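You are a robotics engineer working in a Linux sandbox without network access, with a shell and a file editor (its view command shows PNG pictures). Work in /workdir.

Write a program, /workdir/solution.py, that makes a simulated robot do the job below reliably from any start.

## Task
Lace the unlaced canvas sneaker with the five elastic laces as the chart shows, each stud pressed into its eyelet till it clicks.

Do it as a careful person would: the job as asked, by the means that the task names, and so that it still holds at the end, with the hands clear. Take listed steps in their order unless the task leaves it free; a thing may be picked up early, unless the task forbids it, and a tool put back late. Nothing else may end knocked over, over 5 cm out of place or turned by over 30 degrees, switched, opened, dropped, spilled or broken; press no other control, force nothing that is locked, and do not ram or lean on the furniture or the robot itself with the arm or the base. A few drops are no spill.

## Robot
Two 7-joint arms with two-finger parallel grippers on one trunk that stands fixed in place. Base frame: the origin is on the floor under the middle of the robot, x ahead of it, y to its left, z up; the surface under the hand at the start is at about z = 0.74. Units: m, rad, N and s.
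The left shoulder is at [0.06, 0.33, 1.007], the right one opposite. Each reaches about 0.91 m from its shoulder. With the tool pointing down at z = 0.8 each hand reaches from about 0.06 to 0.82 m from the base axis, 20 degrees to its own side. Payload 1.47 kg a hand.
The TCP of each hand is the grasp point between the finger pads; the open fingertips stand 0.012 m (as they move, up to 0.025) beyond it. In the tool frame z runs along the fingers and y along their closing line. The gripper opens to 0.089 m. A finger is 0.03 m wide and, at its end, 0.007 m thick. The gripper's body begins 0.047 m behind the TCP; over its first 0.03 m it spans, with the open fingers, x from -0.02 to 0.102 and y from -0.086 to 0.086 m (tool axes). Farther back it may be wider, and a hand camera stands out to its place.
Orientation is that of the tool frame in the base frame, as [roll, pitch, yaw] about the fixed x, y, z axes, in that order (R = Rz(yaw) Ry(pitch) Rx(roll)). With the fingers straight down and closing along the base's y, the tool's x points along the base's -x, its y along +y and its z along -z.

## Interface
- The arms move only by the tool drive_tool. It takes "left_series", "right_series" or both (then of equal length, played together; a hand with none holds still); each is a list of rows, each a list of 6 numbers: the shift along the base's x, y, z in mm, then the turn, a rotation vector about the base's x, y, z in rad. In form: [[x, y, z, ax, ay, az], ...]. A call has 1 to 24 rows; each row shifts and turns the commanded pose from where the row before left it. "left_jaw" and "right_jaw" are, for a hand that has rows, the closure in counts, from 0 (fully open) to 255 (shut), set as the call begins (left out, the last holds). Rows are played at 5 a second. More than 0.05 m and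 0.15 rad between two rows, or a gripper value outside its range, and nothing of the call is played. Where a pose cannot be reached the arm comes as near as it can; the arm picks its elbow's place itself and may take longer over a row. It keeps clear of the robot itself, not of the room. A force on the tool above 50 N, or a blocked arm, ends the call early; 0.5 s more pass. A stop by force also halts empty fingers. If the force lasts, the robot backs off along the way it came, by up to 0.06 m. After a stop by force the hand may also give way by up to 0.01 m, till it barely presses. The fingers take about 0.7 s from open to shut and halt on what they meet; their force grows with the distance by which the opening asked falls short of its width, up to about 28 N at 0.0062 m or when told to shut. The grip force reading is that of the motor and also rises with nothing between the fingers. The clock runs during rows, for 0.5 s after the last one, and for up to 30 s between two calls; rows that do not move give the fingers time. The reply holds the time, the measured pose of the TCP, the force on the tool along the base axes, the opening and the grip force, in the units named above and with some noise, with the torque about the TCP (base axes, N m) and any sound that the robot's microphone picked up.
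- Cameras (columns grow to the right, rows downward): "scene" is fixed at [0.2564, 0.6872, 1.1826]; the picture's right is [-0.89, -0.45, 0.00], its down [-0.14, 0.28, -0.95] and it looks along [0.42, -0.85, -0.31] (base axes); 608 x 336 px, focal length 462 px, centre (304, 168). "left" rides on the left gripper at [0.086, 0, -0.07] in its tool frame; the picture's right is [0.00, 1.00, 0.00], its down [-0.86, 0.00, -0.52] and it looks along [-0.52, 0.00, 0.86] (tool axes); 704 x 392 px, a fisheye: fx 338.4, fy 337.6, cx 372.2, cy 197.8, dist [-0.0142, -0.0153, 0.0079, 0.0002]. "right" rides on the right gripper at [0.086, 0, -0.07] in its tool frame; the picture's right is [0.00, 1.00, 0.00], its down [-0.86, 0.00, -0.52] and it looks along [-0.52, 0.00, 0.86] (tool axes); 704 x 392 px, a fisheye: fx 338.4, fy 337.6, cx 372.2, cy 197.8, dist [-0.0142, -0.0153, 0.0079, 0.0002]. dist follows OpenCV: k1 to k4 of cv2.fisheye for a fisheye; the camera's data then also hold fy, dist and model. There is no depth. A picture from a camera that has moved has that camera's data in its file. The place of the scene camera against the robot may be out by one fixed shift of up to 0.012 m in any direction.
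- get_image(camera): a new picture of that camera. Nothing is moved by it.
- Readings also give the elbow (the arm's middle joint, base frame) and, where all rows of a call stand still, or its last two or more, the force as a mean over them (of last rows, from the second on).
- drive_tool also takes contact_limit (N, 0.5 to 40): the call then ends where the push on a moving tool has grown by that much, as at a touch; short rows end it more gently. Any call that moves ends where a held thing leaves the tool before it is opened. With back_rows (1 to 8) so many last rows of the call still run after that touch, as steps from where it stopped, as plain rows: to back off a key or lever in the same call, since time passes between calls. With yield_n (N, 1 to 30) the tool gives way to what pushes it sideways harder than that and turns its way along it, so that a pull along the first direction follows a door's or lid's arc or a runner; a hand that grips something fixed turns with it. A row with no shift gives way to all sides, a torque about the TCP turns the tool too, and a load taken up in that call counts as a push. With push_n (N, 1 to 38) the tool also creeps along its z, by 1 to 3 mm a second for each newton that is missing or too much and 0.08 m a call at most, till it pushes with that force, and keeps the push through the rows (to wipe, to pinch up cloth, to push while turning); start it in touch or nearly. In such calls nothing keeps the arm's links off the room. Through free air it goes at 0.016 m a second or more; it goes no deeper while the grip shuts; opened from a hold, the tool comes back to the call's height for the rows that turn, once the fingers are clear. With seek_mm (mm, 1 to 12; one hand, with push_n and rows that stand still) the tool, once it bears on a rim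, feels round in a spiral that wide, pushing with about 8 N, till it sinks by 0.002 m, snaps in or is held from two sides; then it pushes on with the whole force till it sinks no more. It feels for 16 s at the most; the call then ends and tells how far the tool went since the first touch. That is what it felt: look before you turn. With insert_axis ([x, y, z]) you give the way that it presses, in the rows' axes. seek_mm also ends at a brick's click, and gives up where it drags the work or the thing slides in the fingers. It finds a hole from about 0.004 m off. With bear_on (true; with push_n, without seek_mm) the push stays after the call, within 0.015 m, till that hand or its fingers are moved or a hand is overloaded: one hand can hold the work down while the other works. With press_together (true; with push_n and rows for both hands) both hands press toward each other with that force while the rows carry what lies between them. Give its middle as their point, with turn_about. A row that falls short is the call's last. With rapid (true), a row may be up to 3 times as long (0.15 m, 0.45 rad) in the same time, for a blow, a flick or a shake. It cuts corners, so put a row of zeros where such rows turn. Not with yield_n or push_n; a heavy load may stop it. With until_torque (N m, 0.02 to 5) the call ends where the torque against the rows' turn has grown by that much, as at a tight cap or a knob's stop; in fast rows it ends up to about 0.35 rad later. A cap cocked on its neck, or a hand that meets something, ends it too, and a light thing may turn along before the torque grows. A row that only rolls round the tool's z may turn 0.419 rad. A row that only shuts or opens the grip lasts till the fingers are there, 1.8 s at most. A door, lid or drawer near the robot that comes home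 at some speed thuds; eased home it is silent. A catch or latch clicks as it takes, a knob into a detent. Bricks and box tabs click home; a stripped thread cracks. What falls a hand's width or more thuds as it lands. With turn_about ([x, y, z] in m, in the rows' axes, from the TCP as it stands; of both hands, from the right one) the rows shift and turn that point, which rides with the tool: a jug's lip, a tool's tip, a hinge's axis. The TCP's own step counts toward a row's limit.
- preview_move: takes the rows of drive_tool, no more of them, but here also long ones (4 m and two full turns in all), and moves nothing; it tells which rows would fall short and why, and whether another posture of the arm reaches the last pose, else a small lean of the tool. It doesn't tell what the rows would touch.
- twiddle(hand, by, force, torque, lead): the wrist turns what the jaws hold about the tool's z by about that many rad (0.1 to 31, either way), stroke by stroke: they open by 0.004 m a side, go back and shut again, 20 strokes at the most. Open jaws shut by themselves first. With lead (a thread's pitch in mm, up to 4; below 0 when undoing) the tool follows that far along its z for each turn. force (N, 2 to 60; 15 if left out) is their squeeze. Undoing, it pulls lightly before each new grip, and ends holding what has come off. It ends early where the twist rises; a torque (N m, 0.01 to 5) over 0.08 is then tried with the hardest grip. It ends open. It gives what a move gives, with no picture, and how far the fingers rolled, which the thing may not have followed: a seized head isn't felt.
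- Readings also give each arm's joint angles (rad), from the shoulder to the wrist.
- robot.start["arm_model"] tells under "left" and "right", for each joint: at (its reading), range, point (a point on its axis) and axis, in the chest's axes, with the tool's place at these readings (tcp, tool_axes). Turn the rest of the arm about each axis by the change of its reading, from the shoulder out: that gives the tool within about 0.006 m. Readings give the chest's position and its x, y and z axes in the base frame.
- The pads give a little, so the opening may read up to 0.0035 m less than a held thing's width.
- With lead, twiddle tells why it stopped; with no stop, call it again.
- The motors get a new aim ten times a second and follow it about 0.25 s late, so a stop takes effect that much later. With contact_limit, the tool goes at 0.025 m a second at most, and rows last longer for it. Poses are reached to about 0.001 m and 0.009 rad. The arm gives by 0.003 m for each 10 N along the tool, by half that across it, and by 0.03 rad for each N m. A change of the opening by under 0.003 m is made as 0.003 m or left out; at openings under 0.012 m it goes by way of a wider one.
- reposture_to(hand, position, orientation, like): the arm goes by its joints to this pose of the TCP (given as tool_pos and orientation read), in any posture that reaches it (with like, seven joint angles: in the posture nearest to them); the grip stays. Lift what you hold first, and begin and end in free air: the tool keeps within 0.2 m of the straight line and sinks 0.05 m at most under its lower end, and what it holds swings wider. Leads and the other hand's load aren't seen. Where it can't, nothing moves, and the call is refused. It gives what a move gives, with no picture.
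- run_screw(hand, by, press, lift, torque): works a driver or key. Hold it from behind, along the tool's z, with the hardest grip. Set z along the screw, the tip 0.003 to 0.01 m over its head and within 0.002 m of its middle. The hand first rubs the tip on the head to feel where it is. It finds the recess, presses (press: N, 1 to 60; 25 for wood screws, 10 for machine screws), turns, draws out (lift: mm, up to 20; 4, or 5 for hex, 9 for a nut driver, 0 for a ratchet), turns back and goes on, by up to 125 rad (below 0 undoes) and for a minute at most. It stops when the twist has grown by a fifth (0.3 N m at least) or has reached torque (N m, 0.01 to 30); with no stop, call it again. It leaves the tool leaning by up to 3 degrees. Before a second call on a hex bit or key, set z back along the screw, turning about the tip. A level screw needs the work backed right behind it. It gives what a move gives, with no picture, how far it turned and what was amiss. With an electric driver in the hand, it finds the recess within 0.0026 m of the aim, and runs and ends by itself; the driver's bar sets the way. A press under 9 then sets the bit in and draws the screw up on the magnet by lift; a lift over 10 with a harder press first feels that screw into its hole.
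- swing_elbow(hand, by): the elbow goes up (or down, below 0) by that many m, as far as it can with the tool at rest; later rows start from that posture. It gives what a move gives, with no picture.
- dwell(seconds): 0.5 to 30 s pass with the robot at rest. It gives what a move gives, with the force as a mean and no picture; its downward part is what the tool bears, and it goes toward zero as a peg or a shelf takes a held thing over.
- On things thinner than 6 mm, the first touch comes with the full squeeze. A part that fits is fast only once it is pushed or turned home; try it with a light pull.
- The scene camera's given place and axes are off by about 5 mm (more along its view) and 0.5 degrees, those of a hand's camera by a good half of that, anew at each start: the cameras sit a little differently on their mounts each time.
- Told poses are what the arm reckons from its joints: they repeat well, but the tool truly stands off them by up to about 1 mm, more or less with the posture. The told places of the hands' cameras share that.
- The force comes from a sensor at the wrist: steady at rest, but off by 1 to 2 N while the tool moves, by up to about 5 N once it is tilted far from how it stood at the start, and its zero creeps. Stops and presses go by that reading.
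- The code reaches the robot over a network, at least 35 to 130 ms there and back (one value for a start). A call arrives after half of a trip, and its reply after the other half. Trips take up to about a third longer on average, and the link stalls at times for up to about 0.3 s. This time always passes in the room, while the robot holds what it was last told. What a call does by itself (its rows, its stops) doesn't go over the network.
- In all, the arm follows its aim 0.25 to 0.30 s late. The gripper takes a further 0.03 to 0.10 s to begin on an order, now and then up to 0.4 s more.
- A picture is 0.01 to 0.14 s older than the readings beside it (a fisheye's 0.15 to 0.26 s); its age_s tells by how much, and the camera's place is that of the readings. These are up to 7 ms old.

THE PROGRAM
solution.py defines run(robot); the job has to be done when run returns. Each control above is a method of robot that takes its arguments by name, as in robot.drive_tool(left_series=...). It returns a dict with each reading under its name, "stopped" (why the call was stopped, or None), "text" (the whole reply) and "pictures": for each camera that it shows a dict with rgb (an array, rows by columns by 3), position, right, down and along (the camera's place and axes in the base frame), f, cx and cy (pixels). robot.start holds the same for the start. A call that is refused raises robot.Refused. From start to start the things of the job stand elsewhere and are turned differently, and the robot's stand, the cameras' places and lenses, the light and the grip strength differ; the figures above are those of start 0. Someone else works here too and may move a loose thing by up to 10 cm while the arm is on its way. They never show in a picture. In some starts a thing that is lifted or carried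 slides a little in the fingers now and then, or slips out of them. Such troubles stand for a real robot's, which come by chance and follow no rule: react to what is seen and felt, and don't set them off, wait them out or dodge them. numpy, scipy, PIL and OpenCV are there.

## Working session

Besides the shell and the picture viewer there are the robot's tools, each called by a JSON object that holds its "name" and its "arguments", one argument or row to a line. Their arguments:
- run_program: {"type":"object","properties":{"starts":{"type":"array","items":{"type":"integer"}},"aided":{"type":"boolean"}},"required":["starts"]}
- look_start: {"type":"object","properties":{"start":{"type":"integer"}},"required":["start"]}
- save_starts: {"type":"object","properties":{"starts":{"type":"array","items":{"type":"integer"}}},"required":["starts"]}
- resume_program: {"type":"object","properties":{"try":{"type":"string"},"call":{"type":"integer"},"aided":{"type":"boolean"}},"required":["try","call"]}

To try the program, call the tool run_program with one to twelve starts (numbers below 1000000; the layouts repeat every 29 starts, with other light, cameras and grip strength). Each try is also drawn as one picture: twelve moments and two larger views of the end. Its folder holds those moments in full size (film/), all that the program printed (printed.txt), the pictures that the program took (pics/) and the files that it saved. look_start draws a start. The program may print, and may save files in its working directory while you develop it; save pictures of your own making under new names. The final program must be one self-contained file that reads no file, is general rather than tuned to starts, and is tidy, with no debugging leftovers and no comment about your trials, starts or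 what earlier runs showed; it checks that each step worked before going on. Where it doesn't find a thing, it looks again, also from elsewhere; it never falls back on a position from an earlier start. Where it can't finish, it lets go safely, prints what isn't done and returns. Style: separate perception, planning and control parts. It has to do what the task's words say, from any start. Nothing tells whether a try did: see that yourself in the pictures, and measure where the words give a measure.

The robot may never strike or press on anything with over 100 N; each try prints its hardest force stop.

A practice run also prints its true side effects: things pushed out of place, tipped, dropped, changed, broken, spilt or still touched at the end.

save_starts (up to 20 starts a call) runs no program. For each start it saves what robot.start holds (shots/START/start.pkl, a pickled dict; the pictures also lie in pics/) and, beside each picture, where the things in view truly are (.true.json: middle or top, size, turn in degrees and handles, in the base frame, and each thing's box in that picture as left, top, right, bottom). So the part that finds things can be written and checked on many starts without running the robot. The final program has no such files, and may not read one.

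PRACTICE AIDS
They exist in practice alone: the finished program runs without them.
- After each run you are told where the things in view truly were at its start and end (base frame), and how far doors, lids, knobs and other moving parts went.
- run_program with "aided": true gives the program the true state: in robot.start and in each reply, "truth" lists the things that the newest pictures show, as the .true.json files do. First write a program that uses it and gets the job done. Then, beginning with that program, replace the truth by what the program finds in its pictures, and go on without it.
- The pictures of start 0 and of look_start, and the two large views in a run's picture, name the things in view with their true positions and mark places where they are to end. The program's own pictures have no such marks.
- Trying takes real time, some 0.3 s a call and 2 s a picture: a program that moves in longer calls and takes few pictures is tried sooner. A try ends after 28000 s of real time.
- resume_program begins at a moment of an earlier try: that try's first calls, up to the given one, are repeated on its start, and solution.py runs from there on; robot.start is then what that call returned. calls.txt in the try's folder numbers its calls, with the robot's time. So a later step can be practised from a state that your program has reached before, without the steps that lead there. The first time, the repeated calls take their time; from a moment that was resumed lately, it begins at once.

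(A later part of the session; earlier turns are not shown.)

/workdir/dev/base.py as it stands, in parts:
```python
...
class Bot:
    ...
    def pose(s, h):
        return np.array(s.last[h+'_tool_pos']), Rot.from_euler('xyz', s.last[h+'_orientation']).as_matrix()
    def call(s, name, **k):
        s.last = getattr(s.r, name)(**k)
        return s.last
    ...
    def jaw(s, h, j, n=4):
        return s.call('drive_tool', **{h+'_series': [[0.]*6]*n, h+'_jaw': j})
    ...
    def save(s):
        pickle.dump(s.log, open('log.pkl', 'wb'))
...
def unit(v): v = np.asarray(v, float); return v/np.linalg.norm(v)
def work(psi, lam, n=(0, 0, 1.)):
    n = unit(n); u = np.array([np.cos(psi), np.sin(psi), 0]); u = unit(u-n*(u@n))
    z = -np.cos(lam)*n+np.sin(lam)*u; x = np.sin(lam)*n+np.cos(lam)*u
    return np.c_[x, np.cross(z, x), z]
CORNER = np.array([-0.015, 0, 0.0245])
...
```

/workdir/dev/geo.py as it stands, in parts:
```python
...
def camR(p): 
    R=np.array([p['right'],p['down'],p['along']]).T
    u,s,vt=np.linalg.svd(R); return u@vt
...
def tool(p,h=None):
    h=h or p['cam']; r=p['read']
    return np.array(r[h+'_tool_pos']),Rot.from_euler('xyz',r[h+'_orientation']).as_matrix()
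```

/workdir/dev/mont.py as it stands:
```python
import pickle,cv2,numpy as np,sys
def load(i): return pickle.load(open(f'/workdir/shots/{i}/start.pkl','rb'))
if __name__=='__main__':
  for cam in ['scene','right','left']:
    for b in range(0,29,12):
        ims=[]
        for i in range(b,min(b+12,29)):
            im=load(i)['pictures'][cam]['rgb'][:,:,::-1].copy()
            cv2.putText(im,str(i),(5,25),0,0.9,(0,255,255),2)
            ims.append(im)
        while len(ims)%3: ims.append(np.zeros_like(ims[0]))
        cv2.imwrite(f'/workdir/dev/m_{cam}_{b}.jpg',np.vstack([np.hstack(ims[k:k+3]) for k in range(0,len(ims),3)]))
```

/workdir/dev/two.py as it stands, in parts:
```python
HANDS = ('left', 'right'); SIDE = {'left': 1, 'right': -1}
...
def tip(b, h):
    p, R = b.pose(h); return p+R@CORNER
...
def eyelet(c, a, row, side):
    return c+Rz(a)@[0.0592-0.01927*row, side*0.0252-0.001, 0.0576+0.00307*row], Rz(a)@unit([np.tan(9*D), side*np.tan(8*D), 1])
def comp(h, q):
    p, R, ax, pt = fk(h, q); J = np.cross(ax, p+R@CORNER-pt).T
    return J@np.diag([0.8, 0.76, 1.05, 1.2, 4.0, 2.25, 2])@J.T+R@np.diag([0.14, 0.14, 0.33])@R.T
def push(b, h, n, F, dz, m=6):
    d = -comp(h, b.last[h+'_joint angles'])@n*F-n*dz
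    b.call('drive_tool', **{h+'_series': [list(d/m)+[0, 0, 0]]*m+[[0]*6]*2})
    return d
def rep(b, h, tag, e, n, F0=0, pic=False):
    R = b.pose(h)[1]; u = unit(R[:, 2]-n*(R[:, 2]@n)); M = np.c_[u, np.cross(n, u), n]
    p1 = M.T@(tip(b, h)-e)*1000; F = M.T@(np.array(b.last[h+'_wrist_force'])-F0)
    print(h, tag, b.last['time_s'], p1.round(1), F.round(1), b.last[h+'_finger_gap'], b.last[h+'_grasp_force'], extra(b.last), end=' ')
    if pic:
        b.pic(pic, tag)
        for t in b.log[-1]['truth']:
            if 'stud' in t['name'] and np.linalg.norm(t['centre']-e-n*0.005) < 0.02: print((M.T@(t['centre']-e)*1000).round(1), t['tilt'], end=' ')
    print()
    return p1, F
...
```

{"name": "resume_program", "arguments": {
  "try": "runs/013_start28",
  "call": 26,
  "aided": true
}}

```text
start 28: the program ran to its end; ended at 115 s after 70 calls; force stops 1, the hardest at 50 N; side effects: none; picture: runs/014_start28/film.png
truly, at the start (base frame, m): elastic lace middle [0.581, 0.093, 0.758]; lace stud middle [0.577, 0.121, 0.757], turned -103.0 degrees; lace stud middle [0.565, 0.07, 0.757], turned -103.0 degrees; elastic lace middle [0.614, 0.085, 0.758]; lace stud middle [0.61, 0.113, 0.757], turned -103.0 degrees; lace stud middle [0.598, 0.062, 0.757], turned -103.0 degrees; elastic lace middle [0.647, 0.077, 0.758]; lace stud middle [0.644, 0.105, 0.757], turned -103.0 degrees; lace stud middle [0.631, 0.054, 0.757], turned -103.0 degrees; elastic lace middle [0.68, 0.069, 0.758]; lace stud middle [0.677, 0.097, 0.757], turned -103.0 degrees; lace stud middle [0.665, 0.046, 0.757], turned -103.0 degrees; lace stud middle [0.71, 0.089, 0.757], turned -103.0 degrees; lace stud middle [0.698, 0.038, 0.757], turned -103.0 degrees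; unlaced canvas sneaker middle [0.642, -0.074, 0.781], turned -95.0 degrees; lace holder middle [0.644, 0.078, 0.748], turned -103.0 degrees
truly, at the end (base frame, m): elastic lace middle [0.703, -0.082, 0.798]; lace stud middle [0.704, -0.055, 0.8], turned -72.0 degrees; lace stud middle [0.7, -0.106, 0.799], turned -79.0 degrees; elastic lace middle [0.614, 0.085, 0.758]; lace stud middle [0.61, 0.113, 0.757], turned -103.0 degrees; lace stud middle [0.598, 0.062, 0.757], turned -103.0 degrees; elastic lace middle [0.647, 0.077, 0.758]; lace stud middle [0.643, 0.105, 0.757], turned -103.0 degrees; lace stud middle [0.632, 0.054, 0.757], turned -103.0 degrees; elastic lace middle [0.68, 0.069, 0.758]; lace stud middle [0.677, 0.097, 0.757], turned -103.0 degrees; lace stud middle [0.71, 0.089, 0.757], turned -103.0 degrees; unlaced canvas sneaker middle [0.642, -0.074, 0.781], turned -95.0 degrees; lace holder middle [0.644, 0.078, 0.748], turned -103.0 degrees; laced canvas sneaker middle [0.74, -0.311, 0.781], turned -94.0 degrees; lacing chart middle [0.961, 0.035, 0.873], turned -82.0 degrees
0.4 -0.1] 0.0 20.8 [] 
   settle 2 {'left': [-0.06, 0.45, 0.5]}
left above 60.1 [-0.4  0.1 17. ] [ 0.1  0.3 -0.2] 0.0 21.5 [] [ 1.1 -0.1  7.6] 12 
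left 0 61.7 [-0.9  0.1 15.6] [-0.7  0.1  3.3] 0.0 22.0 [] 
left 1 63.2 [-0.8  0.1 15.6] [-0.5  0.   7.4] 0.0 22.0 [] 
left 2 64.7 [-0.7  0.2 15.4] [-0.5  0.2 10.4] 0.0 21.5 [] [1.1 0.1 6.6] 12 
left 3 66.3 [-0.8  0.2 15.4] [-1.3  0.  13.5] 0.0 22.1 [] 
left 4 67.8 [-1.   0.3 14.7] [-2.  -0.1 16.4] 0.0 22.0 [] 
left 5 69.2 [-1.4  0.6 14.2] [-3.4 -0.5 19.6] 0.0 21.8 [] [-0.3  0.2  5.6] 14 
left 6 70.8 [-1.4  0.4 10.7] [-2.2 -0.  19.6] 0.0 21.4 ['heard: snap'] 
left away 74.3 [-1.9 -3.4 11. ] [-0.3  0.5 -0. ] 0.0188 0.1 [] [0.5 0.2 2.5] 14 
   settle 0 {'right': [-0.02, -0.17, 0.03]}
right start 75.9 [-0.1 -0.1 13. ] [0. 0. 0.] 0.0116 28.3 [] [ 0.5 -0.6 10.8] 16 
right touch 78.3 [ 1.1 -0.2 12. ] [0.3 0.1 1.9] 0.0116 27.9 [] [ 1.3 -1.4  9.9] 16 
right set 79.9 [ 1.  -0.5 10.7] [-0.2  0.1  4.8] 0.0116 28.1 [] 
right set 81.4 [ 0.7 -0.5 10.3] [ 0.1 -0.1  8.2] 0.0116 27.7 [] [ 0.5 -1.   8.8] 16 
right set 83.0 [ 0.1 -0.8  9.6] [-2.6 -0.4 11.7] 0.0116 27.8 [] 
right set 84.5 [1.  0.3 8.4] [-1.4  0.2 14.2] 0.0116 28.1 [] [ 0.6 -1.4  6.9] 12 
right relax 86.5 [1.1 0.2 8.4] [0.7 0.1 3.2] 0.0116 28.2 [] [ 1.2 -0.7  6.7] 12 
right open 88.3 [ 1.2 -0.2  7.5] [ 0.1 -0.1  0.4] 0.018 0.2 [] [ 1.2 -0.7  6.7] 12 
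right shut 91.5 [-1.   0.2 22.5] [ 0.1 -0.2  0.2] 0.0 21.6 [] 
   settle 2 {'right': [-0.06, 0.6, -0.9]}
right above 97.6 [ 0.4  0.3 15.5] [-0.1 -0.2  0.2] 0.0 20.8 [] [ 1.2 -0.7  6.7] 12 
right 0 99.2 [ 0.5  0.2 15.4] [-0.5 -0.1  4.5] 0.0 22.1 [] 
right 1 100.7 [ 0.6  0.2 15.4] [-0.1 -0.1  8.3] 0.0 21.6 [] 
right 2 102.2 [ 1.1  0.2 15.3] [-0.4 -0.4 11.6] 0.0 22.1 [] [ 1.2 -0.7  6.7] 13 
right 3 103.8 [ 1.4  0.4 15. ] [ 0.1 -0.2 15.3] 0.0 22.4 [] 
right 4 105.2 [ 1.9  0.6 14.5] [ 1.1 -0.6 18.1] 0.0 22.1 [] 
right 5 106.7 [ 2.4  0.4 14.2] [ 0.5  0.1 21.3] 0.0 22.4 [] [ 1.2 -0.9  5.7] 17 
right 6 108.3 [ 2.5  0.3 13.9] [ 2.  -0.3 24.3] 0.0 22.1 [] 
right 7 109.8 [ 2.6  0.3 13.9] [ 0.2  0.8 28.2] 0.0 21.8 [] 
right 8 110.9 [-0.9  0.1 10.3] [-1.2 -0.1  2.3] 0.0 21.1 ['heard: snap', 'stops so far: 1, the hardest at 50 N', 'stopped in row 3 (right hand): the force on the tool passed its limit at 50 N (the readings are from after the stop); the commanded pose is now the measured one'] [ 0.5 -1.1  1.7] 13 
right away 114.4 [ 0.2 -0.3 29.6] [ 0.2 -0.4  0.3] 0.0188 0.1 ['stops so far: 1, the hardest at 50 N'] [ 0.5 -1.1  1.7] 13
```

```bash
cd /workdir && cat $(ls -d runs/* | tail -1)/printed.txt | head -30
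```

```text
   settle 0 {'left': [0.15, 0.12, 0.06]}
left start 38.6 [ 0.   0.2 13.1] [0. 0. 0.] 0.0116 28.1 [] [ 0.3 -0.3 11.6] 12 
left touch 41.0 [-0.6 -0.2 11.8] [0.3 0.5 1.6] 0.0116 28.4 [] [-0.3 -0.6  9.5] 12 
left set 42.6 [-0.5 -0.1 10.7] [0.9 0.6 4.3] 0.0116 27.8 [] 
left set 44.1 [-0.5 -0.1 10.3] [-0.5  0.2  7.3] 0.0116 28.0 [] [-0.3 -0.4  8.5] 12 
left set 45.7 [0.1 0.1 9.6] [ 1.4  1.  10. ] 0.0116 27.9 [] 
left set 47.2 [0.1 0.2 9. ] [ 1.   0.9 13.3] 0.0116 27.8 [] [ 1.1 -0.1  7.6] 12 
left relax 49.2 [0.  0.3 9. ] [2.5 1.  2.1] 0.0116 27.9 [] [ 1.1 -0.1  7.6] 12 
left open 51.0 [-0.8 -0.1  8.8] [-0.2  0.3 -0. ] 0.018 0.1 [] [ 1.1 -0.1  7.6] 12 
left shut 54.3 [-0.1 -0.5 21.2] [ 0.   0.4 -0.1] 0.0 20.8 [] 
   settle 2 {'left': [-0.06, 0.45, 0.5]}
left above 60.1 [-0.4  0.1 17. ] [ 0.1  0.3 -0.2] 0.0 21.5 [] [ 1.1 -0.1  7.6] 12 
left 0 61.7 [-0.9  0.1 15.6] [-0.7  0.1  3.3] 0.0 22.0 [] 
left 1 63.2 [-0.8  0.1 15.6] [-0.5  0.   7.4] 0.0 22.0 [] 
left 2 64.7 [-0.7  0.2 15.4] [-0.5  0.2 10.4] 0.0 21.5 [] [1.1 0.1 6.6] 12 
left 3 66.3 [-0.8  0.2 15.4] [-1.3  0.  13.5] 0.0 22.1 [] 
left 4 67.8 [-1.   0.3 14.7] [-2.  -0.1 16.4] 0.0 22.0 [] 
left 5 69.2 [-1.4  0.6 14.2] [-3.4 -0.5 19.6] 0.0 21.8 [] [-0.3  0.2  5.6] 14 
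left 6 70.8 [-1.4  0.4 10.7] [-2.2 -0.  19.6] 0.0 21.4 ['heard: snap'] 
left away 74.3 [-1.9 -3.4 11. ] [-0.3  0.5 -0. ] 0.0188 0.1 [] [0.5 0.2 2.5] 14 
   settle 0 {'right': [-0.02, -0.17, 0.03]}
right start 75.9 [-0.1 -0.1 13. ] [0. 0. 0.] 0.0116 28.3 [] [ 0.5 -0.6 10.8] 16 
right touch 78.3 [ 1.1 -0.2 12. ] [0.3 0.1 1.9] 0.0116 27.9 [] [ 1.3 -1.4  9.9] 16 
right set 79.9 [ 1.  -0.5 10.7] [-0.2  0.1  4.8] 0.0116 28.1 [] 
right set 81.4 [ 0.7 -0.5 10.3] [ 0.1 -0.1  8.2] 0.0116 27.7 [] [ 0.5 -1.   8.8] 16 
right set 83.0 [ 0.1 -0.8  9.6] [-2.6 -0.4 11.7] 0.0116 27.8 [] 
right set 84.5 [1.  0.3 8.4] [-1.4  0.2 14.2] 0.0116 28.1 [] [ 0.6 -1.4  6.9] 12 
right relax 86.5 [1.1 0.2 8.4] [0.7 0.1 3.2] 0.0116 28.2 [] [ 1.2 -0.7  6.7] 12 
right open 88.3 [ 1.2 -0.2  7.5] [ 0.1 -0.1  0.4] 0.018 0.2 [] [ 1.2 -0.7  6.7] 12 
right shut 91.5 [-1.   0.2 22.5] [ 0.1 -0.2  0.2] 0.0 21.6 [] 
```

```bash
cd /workdir && cat >> dev/two.py <<'EOF'
class Arms:
    def __init__(s, b):
        s.b = b; s.sync()
    def sync(s):
        s.cmd = {h: (tip(s.b, h), s.b.pose(h)[1]) for h in HANDS}
    def go(s, goals, jaws={}, step=0.03, astep=0.12, still=1, n=1, **k):
        ends = {}
        for h, (p, R) in goals.items():
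            p0, R0 = s.cmd[h]; w = Rot.from_matrix(R@R0.T).as_rotvec()
            ends[h] = (R0, w, p0, np.asarray(p))
            n = max(n, int(np.ceil(max(np.linalg.norm(p-p0)/step, np.linalg.norm(w)/astep))))
        rows = {}
        for h, (R0, w, t0, t1) in ends.items():
            P = [t0+(t1-t0)*i/n-Rot.from_rotvec(w*i/n).as_matrix()@R0@CORNER for i in range(n+1)]
            rows[h] = [list(map(float, np.r_[(P[i+1]-P[i])*1000, w/n])) for i in range(n)]+[[0.]*6]*still
        for i in range(0, n+still, 24):
            a = {h+'_series': r[i:i+24] for h, r in rows.items()}
            a.update({h+'_jaw': j for h, j in jaws.items()})
            s.b.call('drive_tool', **a, **k)
            if s.b.last['stopped']: print('STOP', s.b.last['stopped']); s.sync(); return False
        s.cmd.update({h: (np.array(p), R) for h, (p, R) in goals.items()})
        return True
    def shift(s, h, d, **k):
        return s.go({h: (s.cmd[h][0]+d, s.cmd[h][1])}, **k)
    def down(s, h, e, n, R, heights):
        """come down along n, correcting sideways on the way"""
        off = np.zeros(3); o = []
        for z in heights:
            s.go({h: (e+n*z+off, R)}, step=0.004, still=2)
            err = tip(s.b, h)-e-n*z; off -= err; o.append((err*1000).round(2).tolist())
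        print('   down', o)
EOF
cat > dev/e13.py <<'EOF'
def run(robot):
    b = Bot(robot); LAM = 55*D
    try:
        b.call('dwell', seconds=0.5); A = Arms(b)
        sc = np.array([0.642, -0.074, 0.74]); sa = -5*D
        E = {h: eyelet(sc, sa, 0, SIDE[h]) for h in HANDS}
        Rs = {h: work(sa-SIDE[h]*45*D, LAM, E[h][1]) for h in HANDS}
        for h, offs in (('left', [(0, 0), (0, 1.5), (0, -1.5), (0, 2.5), (0, -2.5), (1.5, 0), (-1.5, 0), (0, 3.5), (0, -3.5), (2.5, 0), (-2.5, 0)]), ('right', [(0, 0), (-1.5, 0), (1.5, 0), (-2.5, 0), (2.5, 0), (-3.5, 0), (0, 6)])):
            e, n = E[h]; R = Rs[h]; u = unit(R[:, 2]-n*(R[:, 2]@n)); v = np.cross(n, u)
            for du, dv in offs:
                print('OFFSET', du, dv)
                e1 = e+(du*u+dv*v)/1000
                A.go({h: (e1+n*0.024, R)}, step=0.005)
                A.down(h, e1, n, R, [0.018, 0.015, 0.013])
                F0 = np.array(b.last[h+'_wrist_force']); c0 = A.cmd[h][0]
                rep(b, h, 'start', e, n, F0, h)
                C = comp(h, b.last[h+'_joint angles'])
                A.shift(h, (-C@n*5-n*2.5)/1000, n=4, still=2); rep(b, h, 'touch', e, n, F0)
                A.shift(h, (-C@n*7-n*2.5)/1000, n=4, still=2); rep(b, h, 'set', e, n, F0, h)
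                A.go({h: (c0-n*0.004, R)}, n=3, still=2); rep(b, h, 'relax', e, n, F0)
                A.go({h: (c0, R)}, n=2, still=2); rep(b, h, 'pull', e, n, F0)
                A.go({h: (c0+n*0.006, R)}, n=2, still=2); rep(b, h, 'pull', e, n, F0, h)
    finally:
        b.save()
EOF
cat dev/base.py dev/two.py dev/e13.py > solution.py
```

```text
(no output)
```

{"name": "resume_program", "arguments": {
  "try": "runs/013_start28",
  "call": 26,
  "aided": true
}}

```text
start 28: the program ran to its end; ended at 291 s after 217 calls; force stops 0; side effects: tieless lace a is still touched; tieless lace b is still touched; picture: runs/015_start28/film.png
truly, at the start (base frame, m): elastic lace middle [0.581, 0.093, 0.758]; lace stud middle [0.577, 0.121, 0.757], turned -103.0 degrees; lace stud middle [0.565, 0.07, 0.757], turned -103.0 degrees; elastic lace middle [0.614, 0.085, 0.758]; lace stud middle [0.61, 0.113, 0.757], turned -103.0 degrees; lace stud middle [0.598, 0.062, 0.757], turned -103.0 degrees; elastic lace middle [0.647, 0.077, 0.758]; lace stud middle [0.644, 0.105, 0.757], turned -103.0 degrees; lace stud middle [0.631, 0.054, 0.757], turned -103.0 degrees; elastic lace middle [0.68, 0.069, 0.758]; lace stud middle [0.677, 0.097, 0.757], turned -103.0 degrees; lace stud middle [0.665, 0.046, 0.757], turned -103.0 degrees; lace stud middle [0.71, 0.089, 0.757], turned -103.0 degrees; lace stud middle [0.698, 0.038, 0.757], turned -103.0 degrees; unlaced canvas sneaker middle [0.642, -0.074, 0.781], turned -95.0 degrees; lace holder middle [0.644, 0.078, 0.748], turned -103.0 degrees
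truly, at the end (base frame, m): elastic lace middle [0.701, -0.079, 0.811]; lace stud middle [0.704, -0.051, 0.816], turned -69.0 degrees; lace stud middle [0.696, -0.107, 0.818], turned -68.0 degrees; elastic lace middle [0.614, 0.085, 0.758]; lace stud middle [0.61, 0.113, 0.757], turned -103.0 degrees; lace stud middle [0.598, 0.062, 0.757], turned -103.0 degrees; elastic lace middle [0.647, 0.077, 0.758]; lace stud middle [0.643, 0.105, 0.757], turned -103.0 degrees; lace stud middle [0.632, 0.054, 0.757], turned -103.0 degrees; lace stud middle [0.677, 0.097, 0.757], turned -103.0 degrees; lace stud middle [0.71, 0.089, 0.757], turned -103.0 degrees; unlaced canvas sneaker middle [0.646, -0.067, 0.781], turned -100.0 degrees; lace holder middle [0.644, 0.078, 0.748], turned -103.0 degrees; laced canvas sneaker middle [0.74, -0.311, 0.781], turned -94.0 degrees; lacing chart middle [0.961, 0.035, 0.873], turned -82.0 degrees
10.5] [0.3 0.5 5.5] 0.0116 28.0 [] 
right set 229.8 [ 2.2  0.8 10.5] [-0.3  0.7 14.2] 0.0116 27.9 [] [ 2.  -0.9  8.8] 12 
right relax 231.6 [ 2.4  0.7 10.5] [-0.2  1.1  2.6] 0.0116 27.7 [] 
right pull 233.1 [ 1.8 -0.6 13.8] [-0.1 -0.4 -0. ] 0.0116 27.6 [] 
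right pull 234.6 [ 2.  -0.9 19.6] [ 0.  -0.3 -0.1] 0.0116 27.7 [] [ 2.1 -1.8 18.2] 13 
OFFSET -2.5 0
   down [[0.57, -0.34, 0.76], [-0.0, -0.09, -0.4], [-0.22, 0.41, 0.45]]
right start 240.0 [-2.4  0.5 13.4] [0. 0. 0.] 0.0116 27.8 [] [-2.3 -0.6 11.8] 13 
right touch 242.0 [-2.7 -0.2 10.6] [-1.2 -0.7  6.2] 0.0116 28.3 [] 
right set 243.8 [-1.3 -0.1 10.2] [-0.5 -0.  15. ] 0.0116 28.5 [] [-2.3 -1.3  8.8] 14 
right relax 245.6 [-2.4  0.4  9.2] [ 0.6 -0.7  1.8] 0.0116 28.3 [] 
right pull 247.1 [-1.6 -0.2 12.9] [ 0.3 -0.1  0.1] 0.0116 28.5 [] 
right pull 248.6 [-2.6 -0.  18.4] [ 0.3 -0.4  0.1] 0.0116 27.6 [] [-3.7 -0.9 17.9] 16 
OFFSET 2.5 0
   down [[0.56, -0.58, 0.32], [0.29, -0.03, 0.25], [-0.33, 0.26, -0.29]]
right start 254.0 [ 2.4  0.3 12.6] [0. 0. 0.] 0.0116 27.9 [] [ 1.3 -1.  11.9] 16 
right touch 256.0 [ 2.6  0.4 10.2] [0.1 0.2 5.2] 0.0116 27.9 [] 
right set 257.9 [3.3 0.5 9.8] [-0.9  0.3 15.1] 0.0116 27.8 [] [ 2.  -0.9  8.8] 18 
right relax 259.6 [2.9 0.3 9.6] [1.7 0.2 2.7] 0.0116 28.1 [] 
right pull 261.1 [ 3.1 -0.3 12.7] [ 0.  -0.3  0.1] 0.0116 27.5 [] 
right pull 262.6 [ 2.2 -0.3 18.4] [-0.1 -0.2 -0.1] 0.0116 27.8 [] [ 1.3 -1.2 18. ] 19 
OFFSET -3.5 0
   down [[0.75, -0.12, 0.85], [0.38, -0.37, -0.32], [0.06, 0.03, -0.66]]
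right start 268.0 [-3.4 -0.2 12.4] [0. 0. 0.] 0.0116 28.3 [] [-5.1 -0.9 11.8] 19 
right touch 270.0 [-4.3  0.9  9.1] [-1.3 -0.1  4.5] 0.0116 28.1 [] 
right set 271.9 [-3.2  0.7  8.6] [ 0.1 -0.  12.1] 0.0116 28.0 [] [-5.2 -0.1  8.5] 22 
right relax 273.7 [-4.4  0.4  8.3] [-0.   0.1  0.4] 0.0116 27.8 [] 
right pull 275.1 [-3.8 -0.1 12.6] [ 0.1 -0.1 -0.3] 0.0116 27.8 [] 
right pull 276.6 [-3.7  0.4 19.4] [-0.  -0.3 -0.2] 0.0116 27.3 [] [-5.1 -0.8 18.9] 24 
OFFSET 0 6
   down [[0.65, -0.37, 0.85], [0.77, -0.02, -0.42], [0.16, 0.08, 0.54]]
right start 282.2 [ 0.2  6.1 13.5] [0. 0. 0.] 0.0116 27.4 [] [-1.4  5.6 13.5] 24 
right touch 284.2 [-1.   6.5  8.6] [-0.  -0.2  3. ] 0.0116 27.6 [] 
right set 286.1 [1.1 6.5 7. ] [ 2.1 -0.8 10.3] 0.0112 27.9 [] [-1.5  6.   8.3] 31 
right relax 287.9 [0.1 6.  8.8] [ 0.1 -0.1 -0.3] 0.0112 27.7 [] 
right pull 289.4 [-0.7  5.8 13.7] [ 0.1  0.1 -0.1] 0.0112 27.8 [] 
right pull 290.8 [-0.5  5.9 19. ] [ 0.2  0.1 -0.1] 0.0112 28.1 [] [-3.4  4.6 19.8] 32
```

```bash
cd /workdir && cat $(ls -d runs/* | tail -1)/printed.txt | sed 's/ 0.011[0-9] 2[0-9].[0-9] \[\]//' | cut -c1-120 | head -112
```

```text
OFFSET 0 0
   down [[0.12, -0.1, 0.66], [-0.18, -0.03, -0.7], [0.35, -0.08, 0.36]]
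left start 42.4 [ 0.3  0.1 13.4] [0. 0. 0.] [ 0.3 -0.3 11.6] 12 
left touch 44.5 [-0.3  0.3 10.6] [0.4 0.8 4.8] 
left set 46.3 [0.3 0.3 8.8] [-0.4  0.  12.8] [ 1.1 -0.1  7.6] 12 
left relax 48.1 [0.4 0.3 8.8] [0.9 0.5 0.4] 
left pull 49.6 [-0.2  0.2 12.4] [-0.2  0.2 -2.9] 
left pull 51.1 [ 0.5  0.1 18.8] [-0.1 -0.  -3. ] [ 0.9 -0.5 16.7] 12 
OFFSET 0 1.5
   down [[0.46, 0.52, -0.25], [0.04, -0.86, -0.09], [-0.21, 0.13, 0.25]]
left start 56.5 [-0.2  1.4 13.2] [0. 0. 0.] [ 0.2  1.3 10.9] 12 
left touch 58.5 [-0.9  0.8 10. ] [-0.1 -0.3  4.9] 
left set 60.4 [-0.8  0.8  9.7] [-2.1 -1.1 14.4] [-0.4  1.2  7.8] 12 
left relax 62.2 [-0.7  0.9  9.6] [-0.  -0.5  2.5] 
left pull 63.6 [-0.2  0.9 12.7] [-0.4 -1.  -0.6] 
left pull 65.1 [-0.4  0.7 18.8] [-0.  -0.4 -0.4] [ 0.7  0.8 16.9] 12 
OFFSET 0 -1.5
   down [[-0.33, -0.33, -0.66], [0.29, 0.06, 0.97], [-0.48, -0.1, -0.47]]
left start 70.5 [-0.2 -1.8 12.4] [0. 0. 0.] [ 0.4 -1.4 10.3] 12 
left touch 72.5 [-0.4 -1.5 10.1] [-0.1 -0.3  6.8] 
left set 74.4 [ 0.  -1.1  8.7] [-1.3 -0.2 14. ] [ 1.2 -1.4  7.3] 12 
left relax 76.2 [-0.1 -1.6  8.5] [0.  0.6 2.7] 
left pull 77.6 [-0.3 -1.9 11.8] [-0.5 -1.3 -0.8] 
left pull 79.1 [-0.2 -2.  18.1] [ 0.  -1.1 -0.7] [ 0.3 -2.7 16.2] 12 
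OFFSET 0 2.5
   down [[0.31, -0.41, -0.14], [-0.95, -0.56, 0.1], [0.2, 0.27, 0.36]]
left start 84.5 [-0.1  2.8 13.4] [0. 0. 0.] [ 0.   2.7 11.2] 12 
left touch 86.5 [-0.1  3.2 10.3] [1.2 1.5 6.2] 
left set 88.4 [0.  3.  9.8] [-0.5  0.2 15.2] [0.9 2.7 8.1] 12 
left relax 90.2 [0.2 2.7 9.4] [0.  0.1 3. ] 
left pull 91.6 [ 0.3  2.9 13. ] [-0.  -0.2 -0.3] 
left pull 93.1 [ 0.5  2.9 19.1] [ 0.3  0.3 -0.1] [ 1.2  3.  17.4] 12 
OFFSET 0 -2.5
   down [[-0.5, -1.09, -0.07], [0.96, -0.2, 0.36], [-0.71, 0.05, -0.18]]
left start 98.5 [-0.5 -3.  12.7] [0. 0. 0.] [-0.1 -3.8 10.9] 12 
left touch 100.5 [-1. -3.  9.] [ 0.3 -0.4  4.8] 
left set 102.4 [-0.9 -2.9  8.8] [-2.  -1.7 13.2] [-0.1 -2.9  6.9] 12 
left relax 104.2 [-0.7 -2.9  8.8] [ 0.2 -0.8  2. ] 
left pull 105.7 [-0.2 -3.1 12.5] [-0.5 -0.8 -1.1] 
left pull 107.2 [-0.4 -2.8 18.6] [-0.2 -0.9 -0.9] [ 0.3 -2.9 17.2] 12 
OFFSET 1.5 0
   down [[-0.33, -1.65, 0.98], [0.27, 0.53, -0.28], [0.1, -0.13, -0.33]]
left start 112.9 [ 1.7  0.1 12.7] [0. 0. 0.] [ 1.7  0.1 10.7] 12 
left touch 114.9 [ 1.7  0.2 12.7] [-1.1 -1.   7.6] 
left set 116.8 [ 2.   0.2 12.6] [-1.  -0.7 15.9] [ 1.7  0.1 10.7] 13 
left relax 118.6 [ 2.2  0.4 12.5] [-1.7 -1.   4.5] 
left pull 120.0 [ 2.  -0.5 12.6] [-0.1  0.2  0.6] 
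left pull 121.5 [ 1.6 -0.5 18.5] [-0.  -0.3 -0.5] [ 1.6 -1.2 16.5] 13 
OFFSET -1.5 0
   down [[-0.28, -1.46, 0.16], [0.12, 0.31, 0.39], [-0.15, -0.45, 0.25]]
left start 126.9 [-1.3 -0.4 13.2] [0. 0. 0.] [-1.1 -0.4 11.6] 13 
left touch 128.9 [-1.4 -0.3 11.7] [-1.1 -0.3  6.9] 
left set 130.8 [-1.2 -0.2 11.7] [-2.8 -1.4 15.4] [-0.3 -0.8 10.5] 13 
left relax 132.6 [-1.1 -0.3 11.7] [-1.  -0.3  4. ] 
left pull 134.1 [-1.3 -0.7 13. ] [-0.2  0.   0.2] 
left pull 135.6 [-1.4 -0.9 19. ] [ 0.  -0.3 -0.1] [-0.6 -0.9 17.6] 14 
OFFSET 0 3.5
   down [[-0.88, -1.69, 0.38], [0.62, -0.62, 0.42], [0.05, 0.63, -0.22]]
left start 141.0 [-0.5  4.  12.9] [0. 0. 0.] [-0.1  4.1 11.5] 14 
left touch 143.0 [-0.1  4.1 12.5] [-0.7 -0.4  6.9] 
left set 144.8 [ 0.   4.3 12.3] [-2.8 -1.6 16.5] [ 0.7  3.7 10.4] 14 
left relax 146.6 [ 0.1  4.2 12.4] [-1.2 -0.3  3.8] 
left pull 148.1 [ 0.1  4.  12.6] [-0.1  0.1 -1.3] 
left pull 149.6 [ 0.4  3.7 18.8] [-0.1 -0.2 -0.6] [ 0.5  3.6 17.5] 14 
OFFSET 0 -3.5
   down [[-0.34, -2.2, 0.74], [0.26, -0.33, 0.38], [-0.11, 0.42, -0.47]]
left start 155.4 [-0.4 -3.2 12.6] [0. 0. 0.] [-0.1 -3.8 10.9] 14 
left touch 157.4 [-0.5 -3.3 11.7] [-0.7 -0.2  6.7] 
left set 159.3 [-0.2 -3.2 11.7] [-1.6 -1.4 15.1] [-0.1 -3.6  9.9] 14 
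left relax 161.1 [ 0.  -3.2 11.7] [-0.8 -0.4  3.8] 
left pull 162.5 [-0.2 -3.3 12.5] [ 0.1 -0.2 -0.1] 
left pull 164.0 [-0.2 -3.5 18.3] [ 0.2 -0.1 -0.1] [-0.3 -3.6 17. ] 15 
OFFSET 2.5 0
   down [[-0.34, -2.65, 1.08], [-0.68, 0.09, -0.27], [0.75, -0.36, 0.49]]
left start 169.6 [ 3.3  0.2 13.6] [0. 0. 0.] [ 3.1 -0.2 12.7] 15 
left touch 171.6 [ 2.6  0.6 12.2] [-0.8 -0.2  6.9] 
left set 173.5 [ 3.3  0.5 11.9] [-1.2 -0.9 14.9] [ 3.1  0.2 10.7] 15 
left relax 175.3 [ 3.6  0.4 11.8] [ 1.1 -0.1  3.2] 
left pull 176.8 [ 3.2  0.1 12.9] [ 0.1 -0.1 -0. ] 
left pull 178.2 [ 2.9  0.1 19.1] [ 0.4  0.  -0.2] [ 2.9  0.1 17.8] 16 
OFFSET -2.5 0
   down [[-0.56, -2.92, 0.43], [0.03, -0.05, 0.37], [0.37, 0.3, 0.33]]
left start 183.9 [-2.5  0.4 13.4] [0. 0. 0.] [-3.3 -0.1 12.6] 16 
left touch 185.9 [-2.6  0.2 11.1] [-0.6 -0.9  5.8] 
left set 187.7 [-2.3  0.2 11. ] [-0.4 -0.2 14.1] [-2.5 -0.3 10.5] 16 
left relax 189.5 [-2.1  0.3 11. ] [-0.4 -0.3  3.2] 
left pull 191.0 [-2.7 -0.1 13.2] [-0.1 -0.1  0.3] 
left pull 192.5 [-2.8 -0.1 19.2] [-0.3 -0.3 -0.2] [-2.7 -0.6 18.7] 17 
OFFSET 0 0
   down [[0.58, 0.11, -0.0], [0.0, 0.26, 0.03], [0.37, -0.33, -0.11]]
right start 197.9 [ 0.1 -0.5 13. ] [0. 0. 0.] [ 0.5 -0.6 10.8] 14 
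right touch 199.9 [-0.9  0.3 10.9] [-1.9 -0.3  5.7] 
right set 201.8 [ 0.   0.9 10.9] [-2.5  0.8 15.3] [-0.2 -0.4  8.7] 12 
right relax 203.6 [ 0.   0.6 10.7] [-0.6  0.2  3.1] 
right pull 205.0 [-0.1 -0.3 13.4] [ 0.1 -0.  -0.1] 
right pull 206.5 [ 0.1 -0.1 18.7] [-0.1  0.  -0.3] [-0.1 -1.5 17.1] 12 
OFFSET -1.5 0
   down [[0.5, -0.09, 0.18], [0.23, -0.04, 0.21], [-0.18, 0.16, -0.33]]
right start 211.9 [-1.5  0.2 12.6] [0. 0. 0.] [-2.3 -0.8 10.8] 12 
right touch 213.9 [-1.4  0.6 10.6] [0.  0.1 5.3] 
right set 215.8 [-1.2  0.8 10.5] [-1.8  0.1 15.8] [-1.6 -0.5  8.7] 12 
right relax 217.6 [-1.1  0.6 10.5] [-0.7  0.4  3.2] 
right pull 219.1 [-1.5 -0.1 12.6] [-0.4  0.1  0.2] 
right pull 220.5 [-1.3  0.4 19.3] [-0.   0.1  0.3] [-2.3 -0.8 17.9] 13 
OFFSET 1.5 0
   down [[1.01, -0.02, 0.01], [-1.06, 0.13, -0.25], [1.12, -0.17, 0.9]]
right start 225.9 [ 2.2 -0.6 14.1] [0. 0. 0.] [ 2.  -1.4 13. ] 13 
right touch 228.0 [ 2.3  0.7 10.5] [0.3 0.5 5.5] 
right set 229.8 [ 2.2  0.8 10.5] [-0.3  0.7 14.2] [ 2.  -0.9  8.8] 12 
right relax 231.6 [ 2.4  0.7 10.5] [-0.2  1.1  2.6] 
right pull 233.1 [ 1.8 -0.6 13.8] [-0.1 -0.4 -0. ] 
right pull 234.6 [ 2.  -0.9 19.6] [ 0.  -0.3 -0.1] [ 2.1 -1.8 18.2] 13 
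```

```bash
cd /workdir && cat > dev/e14.py <<'EOF'
def run(robot):
    b = Bot(robot); LAM = 55*D
    try:
        b.call('dwell', seconds=0.5); A = Arms(b)
        sc = np.array([0.642, -0.074, 0.74]); sa = -5*D
        E = {h: eyelet(sc, sa, 0, SIDE[h]) for h in HANDS}
        Rs = {h: work(sa-SIDE[h]*45*D, LAM, E[h][1]) for h in HANDS}
        for h, offs in (('left', [(0, 3.5), (0, 3), (0, 2.5), (0, 2), (0, 1.5), (0, 1)]), ('right', [(0, -3.5), (0, -3), (0, -2.5), (0, -2), (0, -1.5), (0, -1)])):
            e, n = E[h]; R = Rs[h]; u = unit(R[:, 2]-n*(R[:, 2]@n)); v = np.cross(n, u)
            for du, dv in offs:
                e1 = e+(du*u+dv*v)/1000
                A.go({h: (e1+n*0.017, R)}, step=0.005)
                A.go({h: (e1+n*0.013, R)}, step=0.001, still=2)
                F0 = np.array(b.last[h+'_wrist_force']); c0 = A.cmd[h][0]
                rep(b, h, 'start %.1f'%dv, e, n, F0, h)
                C = comp(h, b.last[h+'_joint angles'])
                A.shift(h, (-C@n*4-n*2.5)/1000, n=4, still=2); rep(b, h, 'touch', e, n, F0)
                A.shift(h, (-C@n*7-n*2.5)/1000, n=4, still=2); p, F = rep(b, h, 'set', e, n, F0, h)
                if p[2] < 9.5:
                    A.go({h: (c0-n*0.004, R)}, n=3, still=2); rep(b, h, 'relax', e, n, F0)
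                    b.jaw(h, 203); rep(b, h, 'open', e, n, F0, h)
                    A.go({h: (e+n*0.03, R)}, step=0.005)
                    break
    finally:
        b.save()
EOF
cat dev/base.py dev/two.py dev/e14.py > solution.py
```

```text
(no output)
```

{"name": "resume_program", "arguments": {
  "try": "runs/013_start28",
  "call": 26,
  "aided": true
}}

```text
start 28: the program ran to its end; ended at 119 s after 65 calls; force stops 0; side effects: tieless lace a is still touched; picture: runs/016_start28/film.png
truly, at the start (base frame, m): elastic lace middle [0.581, 0.093, 0.758]; lace stud middle [0.577, 0.121, 0.757], turned -103.0 degrees; lace stud middle [0.565, 0.07, 0.757], turned -103.0 degrees; elastic lace middle [0.614, 0.085, 0.758]; lace stud middle [0.61, 0.113, 0.757], turned -103.0 degrees; lace stud middle [0.598, 0.062, 0.757], turned -103.0 degrees; elastic lace middle [0.647, 0.077, 0.758]; lace stud middle [0.644, 0.105, 0.757], turned -103.0 degrees; lace stud middle [0.631, 0.054, 0.757], turned -103.0 degrees; elastic lace middle [0.68, 0.069, 0.758]; lace stud middle [0.677, 0.097, 0.757], turned -103.0 degrees; lace stud middle [0.665, 0.046, 0.757], turned -103.0 degrees; lace stud middle [0.71, 0.089, 0.757], turned -103.0 degrees; lace stud middle [0.698, 0.038, 0.757], turned -103.0 degrees; unlaced canvas sneaker middle [0.642, -0.074, 0.781], turned -95.0 degrees; lace holder middle [0.644, 0.078, 0.748], turned -103.0 degrees
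truly, at the end (base frame, m): elastic lace middle [0.706, -0.081, 0.8]; lace stud middle [0.707, -0.055, 0.806], turned -71.0 degrees; lace stud middle [0.701, -0.106, 0.804], turned -78.0 degrees; elastic lace middle [0.614, 0.085, 0.758]; lace stud middle [0.61, 0.113, 0.757], turned -103.0 degrees; lace stud middle [0.598, 0.062, 0.757], turned -103.0 degrees; elastic lace middle [0.647, 0.077, 0.758]; lace stud middle [0.643, 0.105, 0.757], turned -103.0 degrees; lace stud middle [0.632, 0.054, 0.757], turned -103.0 degrees; elastic lace middle [0.68, 0.069, 0.758]; lace stud middle [0.677, 0.097, 0.757], turned -103.0 degrees; lace stud middle [0.71, 0.089, 0.757], turned -103.0 degrees; unlaced canvas sneaker middle [0.642, -0.075, 0.781], turned -94.0 degrees; lace holder middle [0.644, 0.078, 0.748], turned -103.0 degrees; laced canvas sneaker middle [0.74, -0.311, 0.781], turned -94.0 degrees; lacing chart middle [0.961, 0.035, 0.873], turned -82.0 degrees
left start 3.5 40.3 [-0.2  3.2 13.4] [0. 0. 0.] 0.0116 27.9 [] [ 0.7  3.5 11.4] 12 
left touch 42.3 [ 0.4  2.9 11.3] [ 0.1 -0.6  4.5] 0.0116 27.7 [] 
left set 44.2 [ 0.4  3.1 11.2] [-2.5 -1.9 14.5] 0.0116 28.4 [] [0.8 2.5 9.1] 12 
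left start 3.0 48.0 [-0.1  3.6 13. ] [0. 0. 0.] 0.0116 28.2 [] [ 0.7  3.5 11.4] 13 
left touch 50.0 [ 0.3  3.2 11.1] [-0.1 -0.1  5.1] 0.0116 28.4 [] 
left set 51.9 [ 0.4  3.4 11.1] [-2.6 -1.8 15. ] 0.0116 27.5 [] [1.5 3.2 9.3] 13 
left start 2.5 55.8 [ 0.2  3.2 13.4] [0. 0. 0.] 0.0116 28.1 [] [ 0.7  3.5 11.4] 13 
left touch 57.8 [ 0.6  3.3 11.2] [-2.1 -1.4  5.2] 0.0116 27.9 [] 
left set 59.7 [ 0.5  3.2 11.3] [-2.2 -1.6 14.7] 0.0116 28.0 [] [1.5 3.2 9.3] 12 
left start 2.0 63.5 [ 1.1  2.7 12.9] [0. 0. 0.] 0.0116 28.1 [] [ 1.4  2.8 11.2] 13 
left touch 65.5 [ 1.3  2.5 11.2] [-0.1  0.   4.9] 0.0116 28.6 [] 
left set 67.4 [ 1.2  2.6 11.2] [-2.  -0.6 15.2] 0.0116 27.9 [] [1.6 1.9 9. ] 12 
left start 1.5 71.3 [ 1.7  1.9 12.9] [0. 0. 0.] 0.0116 28.1 [] [ 1.6  1.4 11. ] 13 
left touch 73.3 [ 1.1  2.6 11.1] [-1.9 -0.8  5.2] 0.0116 28.1 [] 
left set 75.2 [ 1.   2.5 10.9] [-2.2 -1.3 14.7] 0.0116 27.8 [] [1.6 1.9 9. ] 13 
left start 1.0 79.0 [ 1.7  1.7 13.2] [0. 0. 0.] 0.0116 27.6 [] [ 1.6  1.2 11.9] 13 
left touch 81.0 [ 1.7  2.2 11.1] [0.6 0.7 4.9] 0.0116 28.1 [] 
left set 82.9 [ 1.6  2.3 11. ] [-2.  -1.  14.8] 0.0116 27.9 [] [1.6 1.9 9. ] 13 
right start -3.5 86.2 [ 0.4 -3.1 12.5] [0. 0. 0.] 0.0116 27.4 [] [ 0.8 -3.6 10.4] 16 
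right touch 88.2 [ 0.5 -3.2 11.4] [1.  0.2 5.2] 0.0116 27.8 [] 
right set 90.0 [ 0.7 -2.5 11. ] [-2.3  2.  15.7] 0.0116 27.9 [] [ 0.8 -3.8  9.4] 12 
right start -3.0 93.9 [ 0.8 -3.  13.4] [0. 0. 0.] 0.0116 27.8 [] [ 0.7 -3.4 11.4] 12 
right touch 95.9 [ 0.5 -2.5 11.2] [ 0.6 -0.   5.2] 0.0116 28.0 [] 
right set 97.8 [ 0.4 -2.4 11.1] [-2.9  1.  15.7] 0.0116 27.7 [] [ 0.8 -3.8  9.4] 12 
right start -2.5 101.6 [ 0.3 -3.1 12.7] [0. 0. 0.] 0.0116 27.6 [] [ 0.1 -4.1 11.5] 12 
right touch 103.6 [ 0.  -2.4 10.9] [-1.1 -0.2  5.6] 0.0116 27.9 [] 
right set 105.5 [ 1.6 -2.6 10.9] [-2.   0.4 14.5] 0.0116 28.1 [] [ 0.8 -3.8  9.4] 13 
right start -2.0 109.4 [ 0.9 -2.4 13. ] [0. 0. 0.] 0.0116 27.8 [] [ 0.7 -3.2 12.3] 14 
right touch 111.4 [ 1.1 -1.7 10.4] [-1.4  0.4  5.9] 0.0116 27.8 [] 
right set 113.2 [2.2 0.2 7.8] [ 1.4  1.  11. ] 0.0116 27.9 [] [ 1.2 -0.7  6.7] 15 
right relax 115.0 [2.2 0.1 7.8] [2.4 1.6 0. ] 0.0116 27.6 [] 
right open 116.7 [ 1.2 -2.1  8.9] [-0.2  0.4  0.2] 0.0184 0.0 [] [ 1.2 -0.7  6.7] 16
```

```bash
cd /workdir && cat > dev/chk.py <<'EOF'
import sys; sys.path.insert(0,'/workdir/dev')
from geo import *
np.set_printoptions(suppress=True,precision=2,linewidth=150)
for f in sys.argv[1:]:
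    L=pickle.load(open(f,'rb'))
    print({k:v for k,v in L[0].items() if k not in('rgb','read','truth')})
    for p in L[:12]:
        if p['cam']=='scene': continue
        t,R=tool(p); d=p['position']-t-R@[0.086,0,-0.07]
        M=R.T@camR(p)
        print(p['cam'],p['tag'],'base',d*1000,'tool',R.T@d*1000,np.degrees(Rot.from_matrix(M).as_euler('xyz')))
import mont
for i in range(6):
    s=mont.load(i)
    for h in ('left','right'):
        p=dict(s['pictures'][h]); p['read']=s; t,R=tool(p,h); d=p['position']-t-R@[0.086,0,-0.07]
        print(i,h,d*1000,np.degrees(Rot.from_matrix(R.T@camR(p)).as_euler('xyz')))
L=pickle.load(open(sys.argv[1],'rb'))
ims=[cv2.resize((255*(L[i]['rgb'][200:392,280:470,::-1]/255.)**0.55).astype(np.uint8),None,fx=3.6,fy=3.6,interpolation=cv2.INTER_CUBIC) for i in (0,9)]
cv2.imwrite('/workdir/dev/z.png',np.hstack(ims))
EOF
python3 dev/chk.py runs/013_start28/log.pkl
```

```text
{'position': array([0.57, 0.14, 0.92]), 'right': array([-0.98, -0.18, -0.01]), 'down': array([-0.16,  0.9 , -0.4 ]), 'along': array([ 0.08, -0.39, -0.92]), 'f': 338.4, 'cx': 372.2, 'cy': 197.8, 'fy': 337.6, 'dist': array([-0.01, -0.02,  0.01,  0.  ]), 'model': 'fisheye', 'age_s': 0.248, 'tag': 'above', 'cam': 'left'}
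left above base [-0.58 -0.26  0.37] tool [ 0.39  0.61 -0.09] [-31.12  -0.    90.05]
right above base [1.26 0.82 0.18] tool [ 0.98 -0.47  1.06] [-31.12  -0.04  89.93]
left down base [-0.14  0.02  0.27] tool [ 0.19  0.14 -0.19] [-31.08  -0.02  90.05]
right down base [1.19 0.88 0.09] tool [ 0.86 -0.55  1.08] [-31.04   0.01  89.93]
left shut base [-0.05  0.03  0.27] tool [ 0.2   0.04 -0.18] [-31.09  -0.09  90.04]
right shut base [1.19 0.88 0.19] tool [ 0.94 -0.55  1.02] [-31.04   0.01  89.93]
left lift base [-0.43 -0.16  0.02] tool [0.07 0.45 0.06] [-31.16  -0.13  90.01]
right lift base [0.99 1.2  0.4 ] tool [ 1.05 -0.91  0.81] [-31.15   0.    89.94]
left over base [-0.28  0.26  0.31] tool [ 0.02  0.1  -0.48] [-31.06  -0.01  90.02]
right over base [1.19 0.84 0.28] tool [1.1  0.07 1.  ] [-31.08   0.01  89.92]
0 left [-0.2  -0.59  0.  ] [-31.18  -0.14  89.94]
0 right [-1.4  -0.03 -0.2 ] [-31.14  -0.2   90.05]
1 left [ 0.2   0.52 -0.1 ] [-31.06   0.01  89.91]
1 right [ 0.   -0.71  0.  ] [-31.13  -0.01  89.97]
2 left [-1.1   0.19  0.2 ] [-31.14  -0.17  90.06]
2 right [0.6 0.8 0.2] [-31.13  -0.17  89.99]
3 left [-0.1   0.36  0.  ] [-31.28  -0.13  90.06]
3 right [ 0.04 -0.61 -0.03] [-31.22  -0.16  90.05]
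4 left [-0.2  -0.59  0.2 ] [-31.13  -0.01  89.97]
4 right [-0.8   0.92  0.  ] [-31.13  -0.02  90.  ]
5 left [-0.54 -0.22  0.03] [-31.24  -0.1   90.03]
5 right [-0.9   1.22 -0.1 ] [-31.21  -0.06  89.99]
```

```bash
cd /workdir && python3 - <<'EOF'
import sys; sys.path.insert(0,'/workdir/dev')
from geo import *
L=pickle.load(open('runs/013_start28/log.pkl','rb'))
for i in (2,4): print({k:v for k,v in L[i].items() if k in('position','right','down','along')}, L[i]['read']['left_tool_pos'], L[i]['read']['left_orientation'])
import mont
for i in range(3):
    s=mont.load(i); print({k:v for k,v in s['pictures']['left'].items() if k in('position','right','down','along')}, s['left_tool_pos'], s['left_orientation'])
EOF
```

```text
{'position': array([0.573 , 0.1392, 0.8965]), 'right': array([-0.9853, -0.171 , -0.0053]), 'down': array([-0.1545,  0.903 , -0.4009]), 'along': array([ 0.0734, -0.3942, -0.9161])} [0.5749, 0.1319, 0.7856] [-3.134, -0.955, -1.405]
{'position': array([0.573 , 0.1392, 0.8964]), 'right': array([-0.9837, -0.1801, -0.0053]), 'down': array([-0.1629,  0.9015, -0.4008]), 'along': array([ 0.077 , -0.3934, -0.9161])} [0.5748, 0.1319, 0.7855] [-3.135, -0.955, -1.396]
{'position': array([0.3069, 0.2439, 1.1446]), 'right': array([-4.e-04,  1.e+00, -3.e-03]), 'down': array([0.8556, 0.0019, 0.5177]), 'along': array([ 0.5177, -0.0024, -0.8556])} [0.3931, 0.2444, 1.0746] [-3.141, 0.0, 3.141]
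{'position': array([0.3037, 0.2509, 1.133 ]), 'right': array([-1.e-03,  1.e+00, -3.e-04]), 'down': array([0.8566, 0.0009, 0.516 ]), 'along': array([ 5.160e-01,  3.000e-04, -8.566e-01])} [0.3895, 0.2503, 1.0631] [3.142, 0.0, 3.141]
{'position': array([0.3319, 0.1967, 1.1506]), 'right': array([ 5.0e-04,  1.0e+00, -2.4e-03]), 'down': array([8.559e-01, 8.000e-04, 5.171e-01]), 'along': array([ 0.5172, -0.0024, -0.8559])} [0.419, 0.1966, 1.0804] [3.141, 0.0, -3.141]
```

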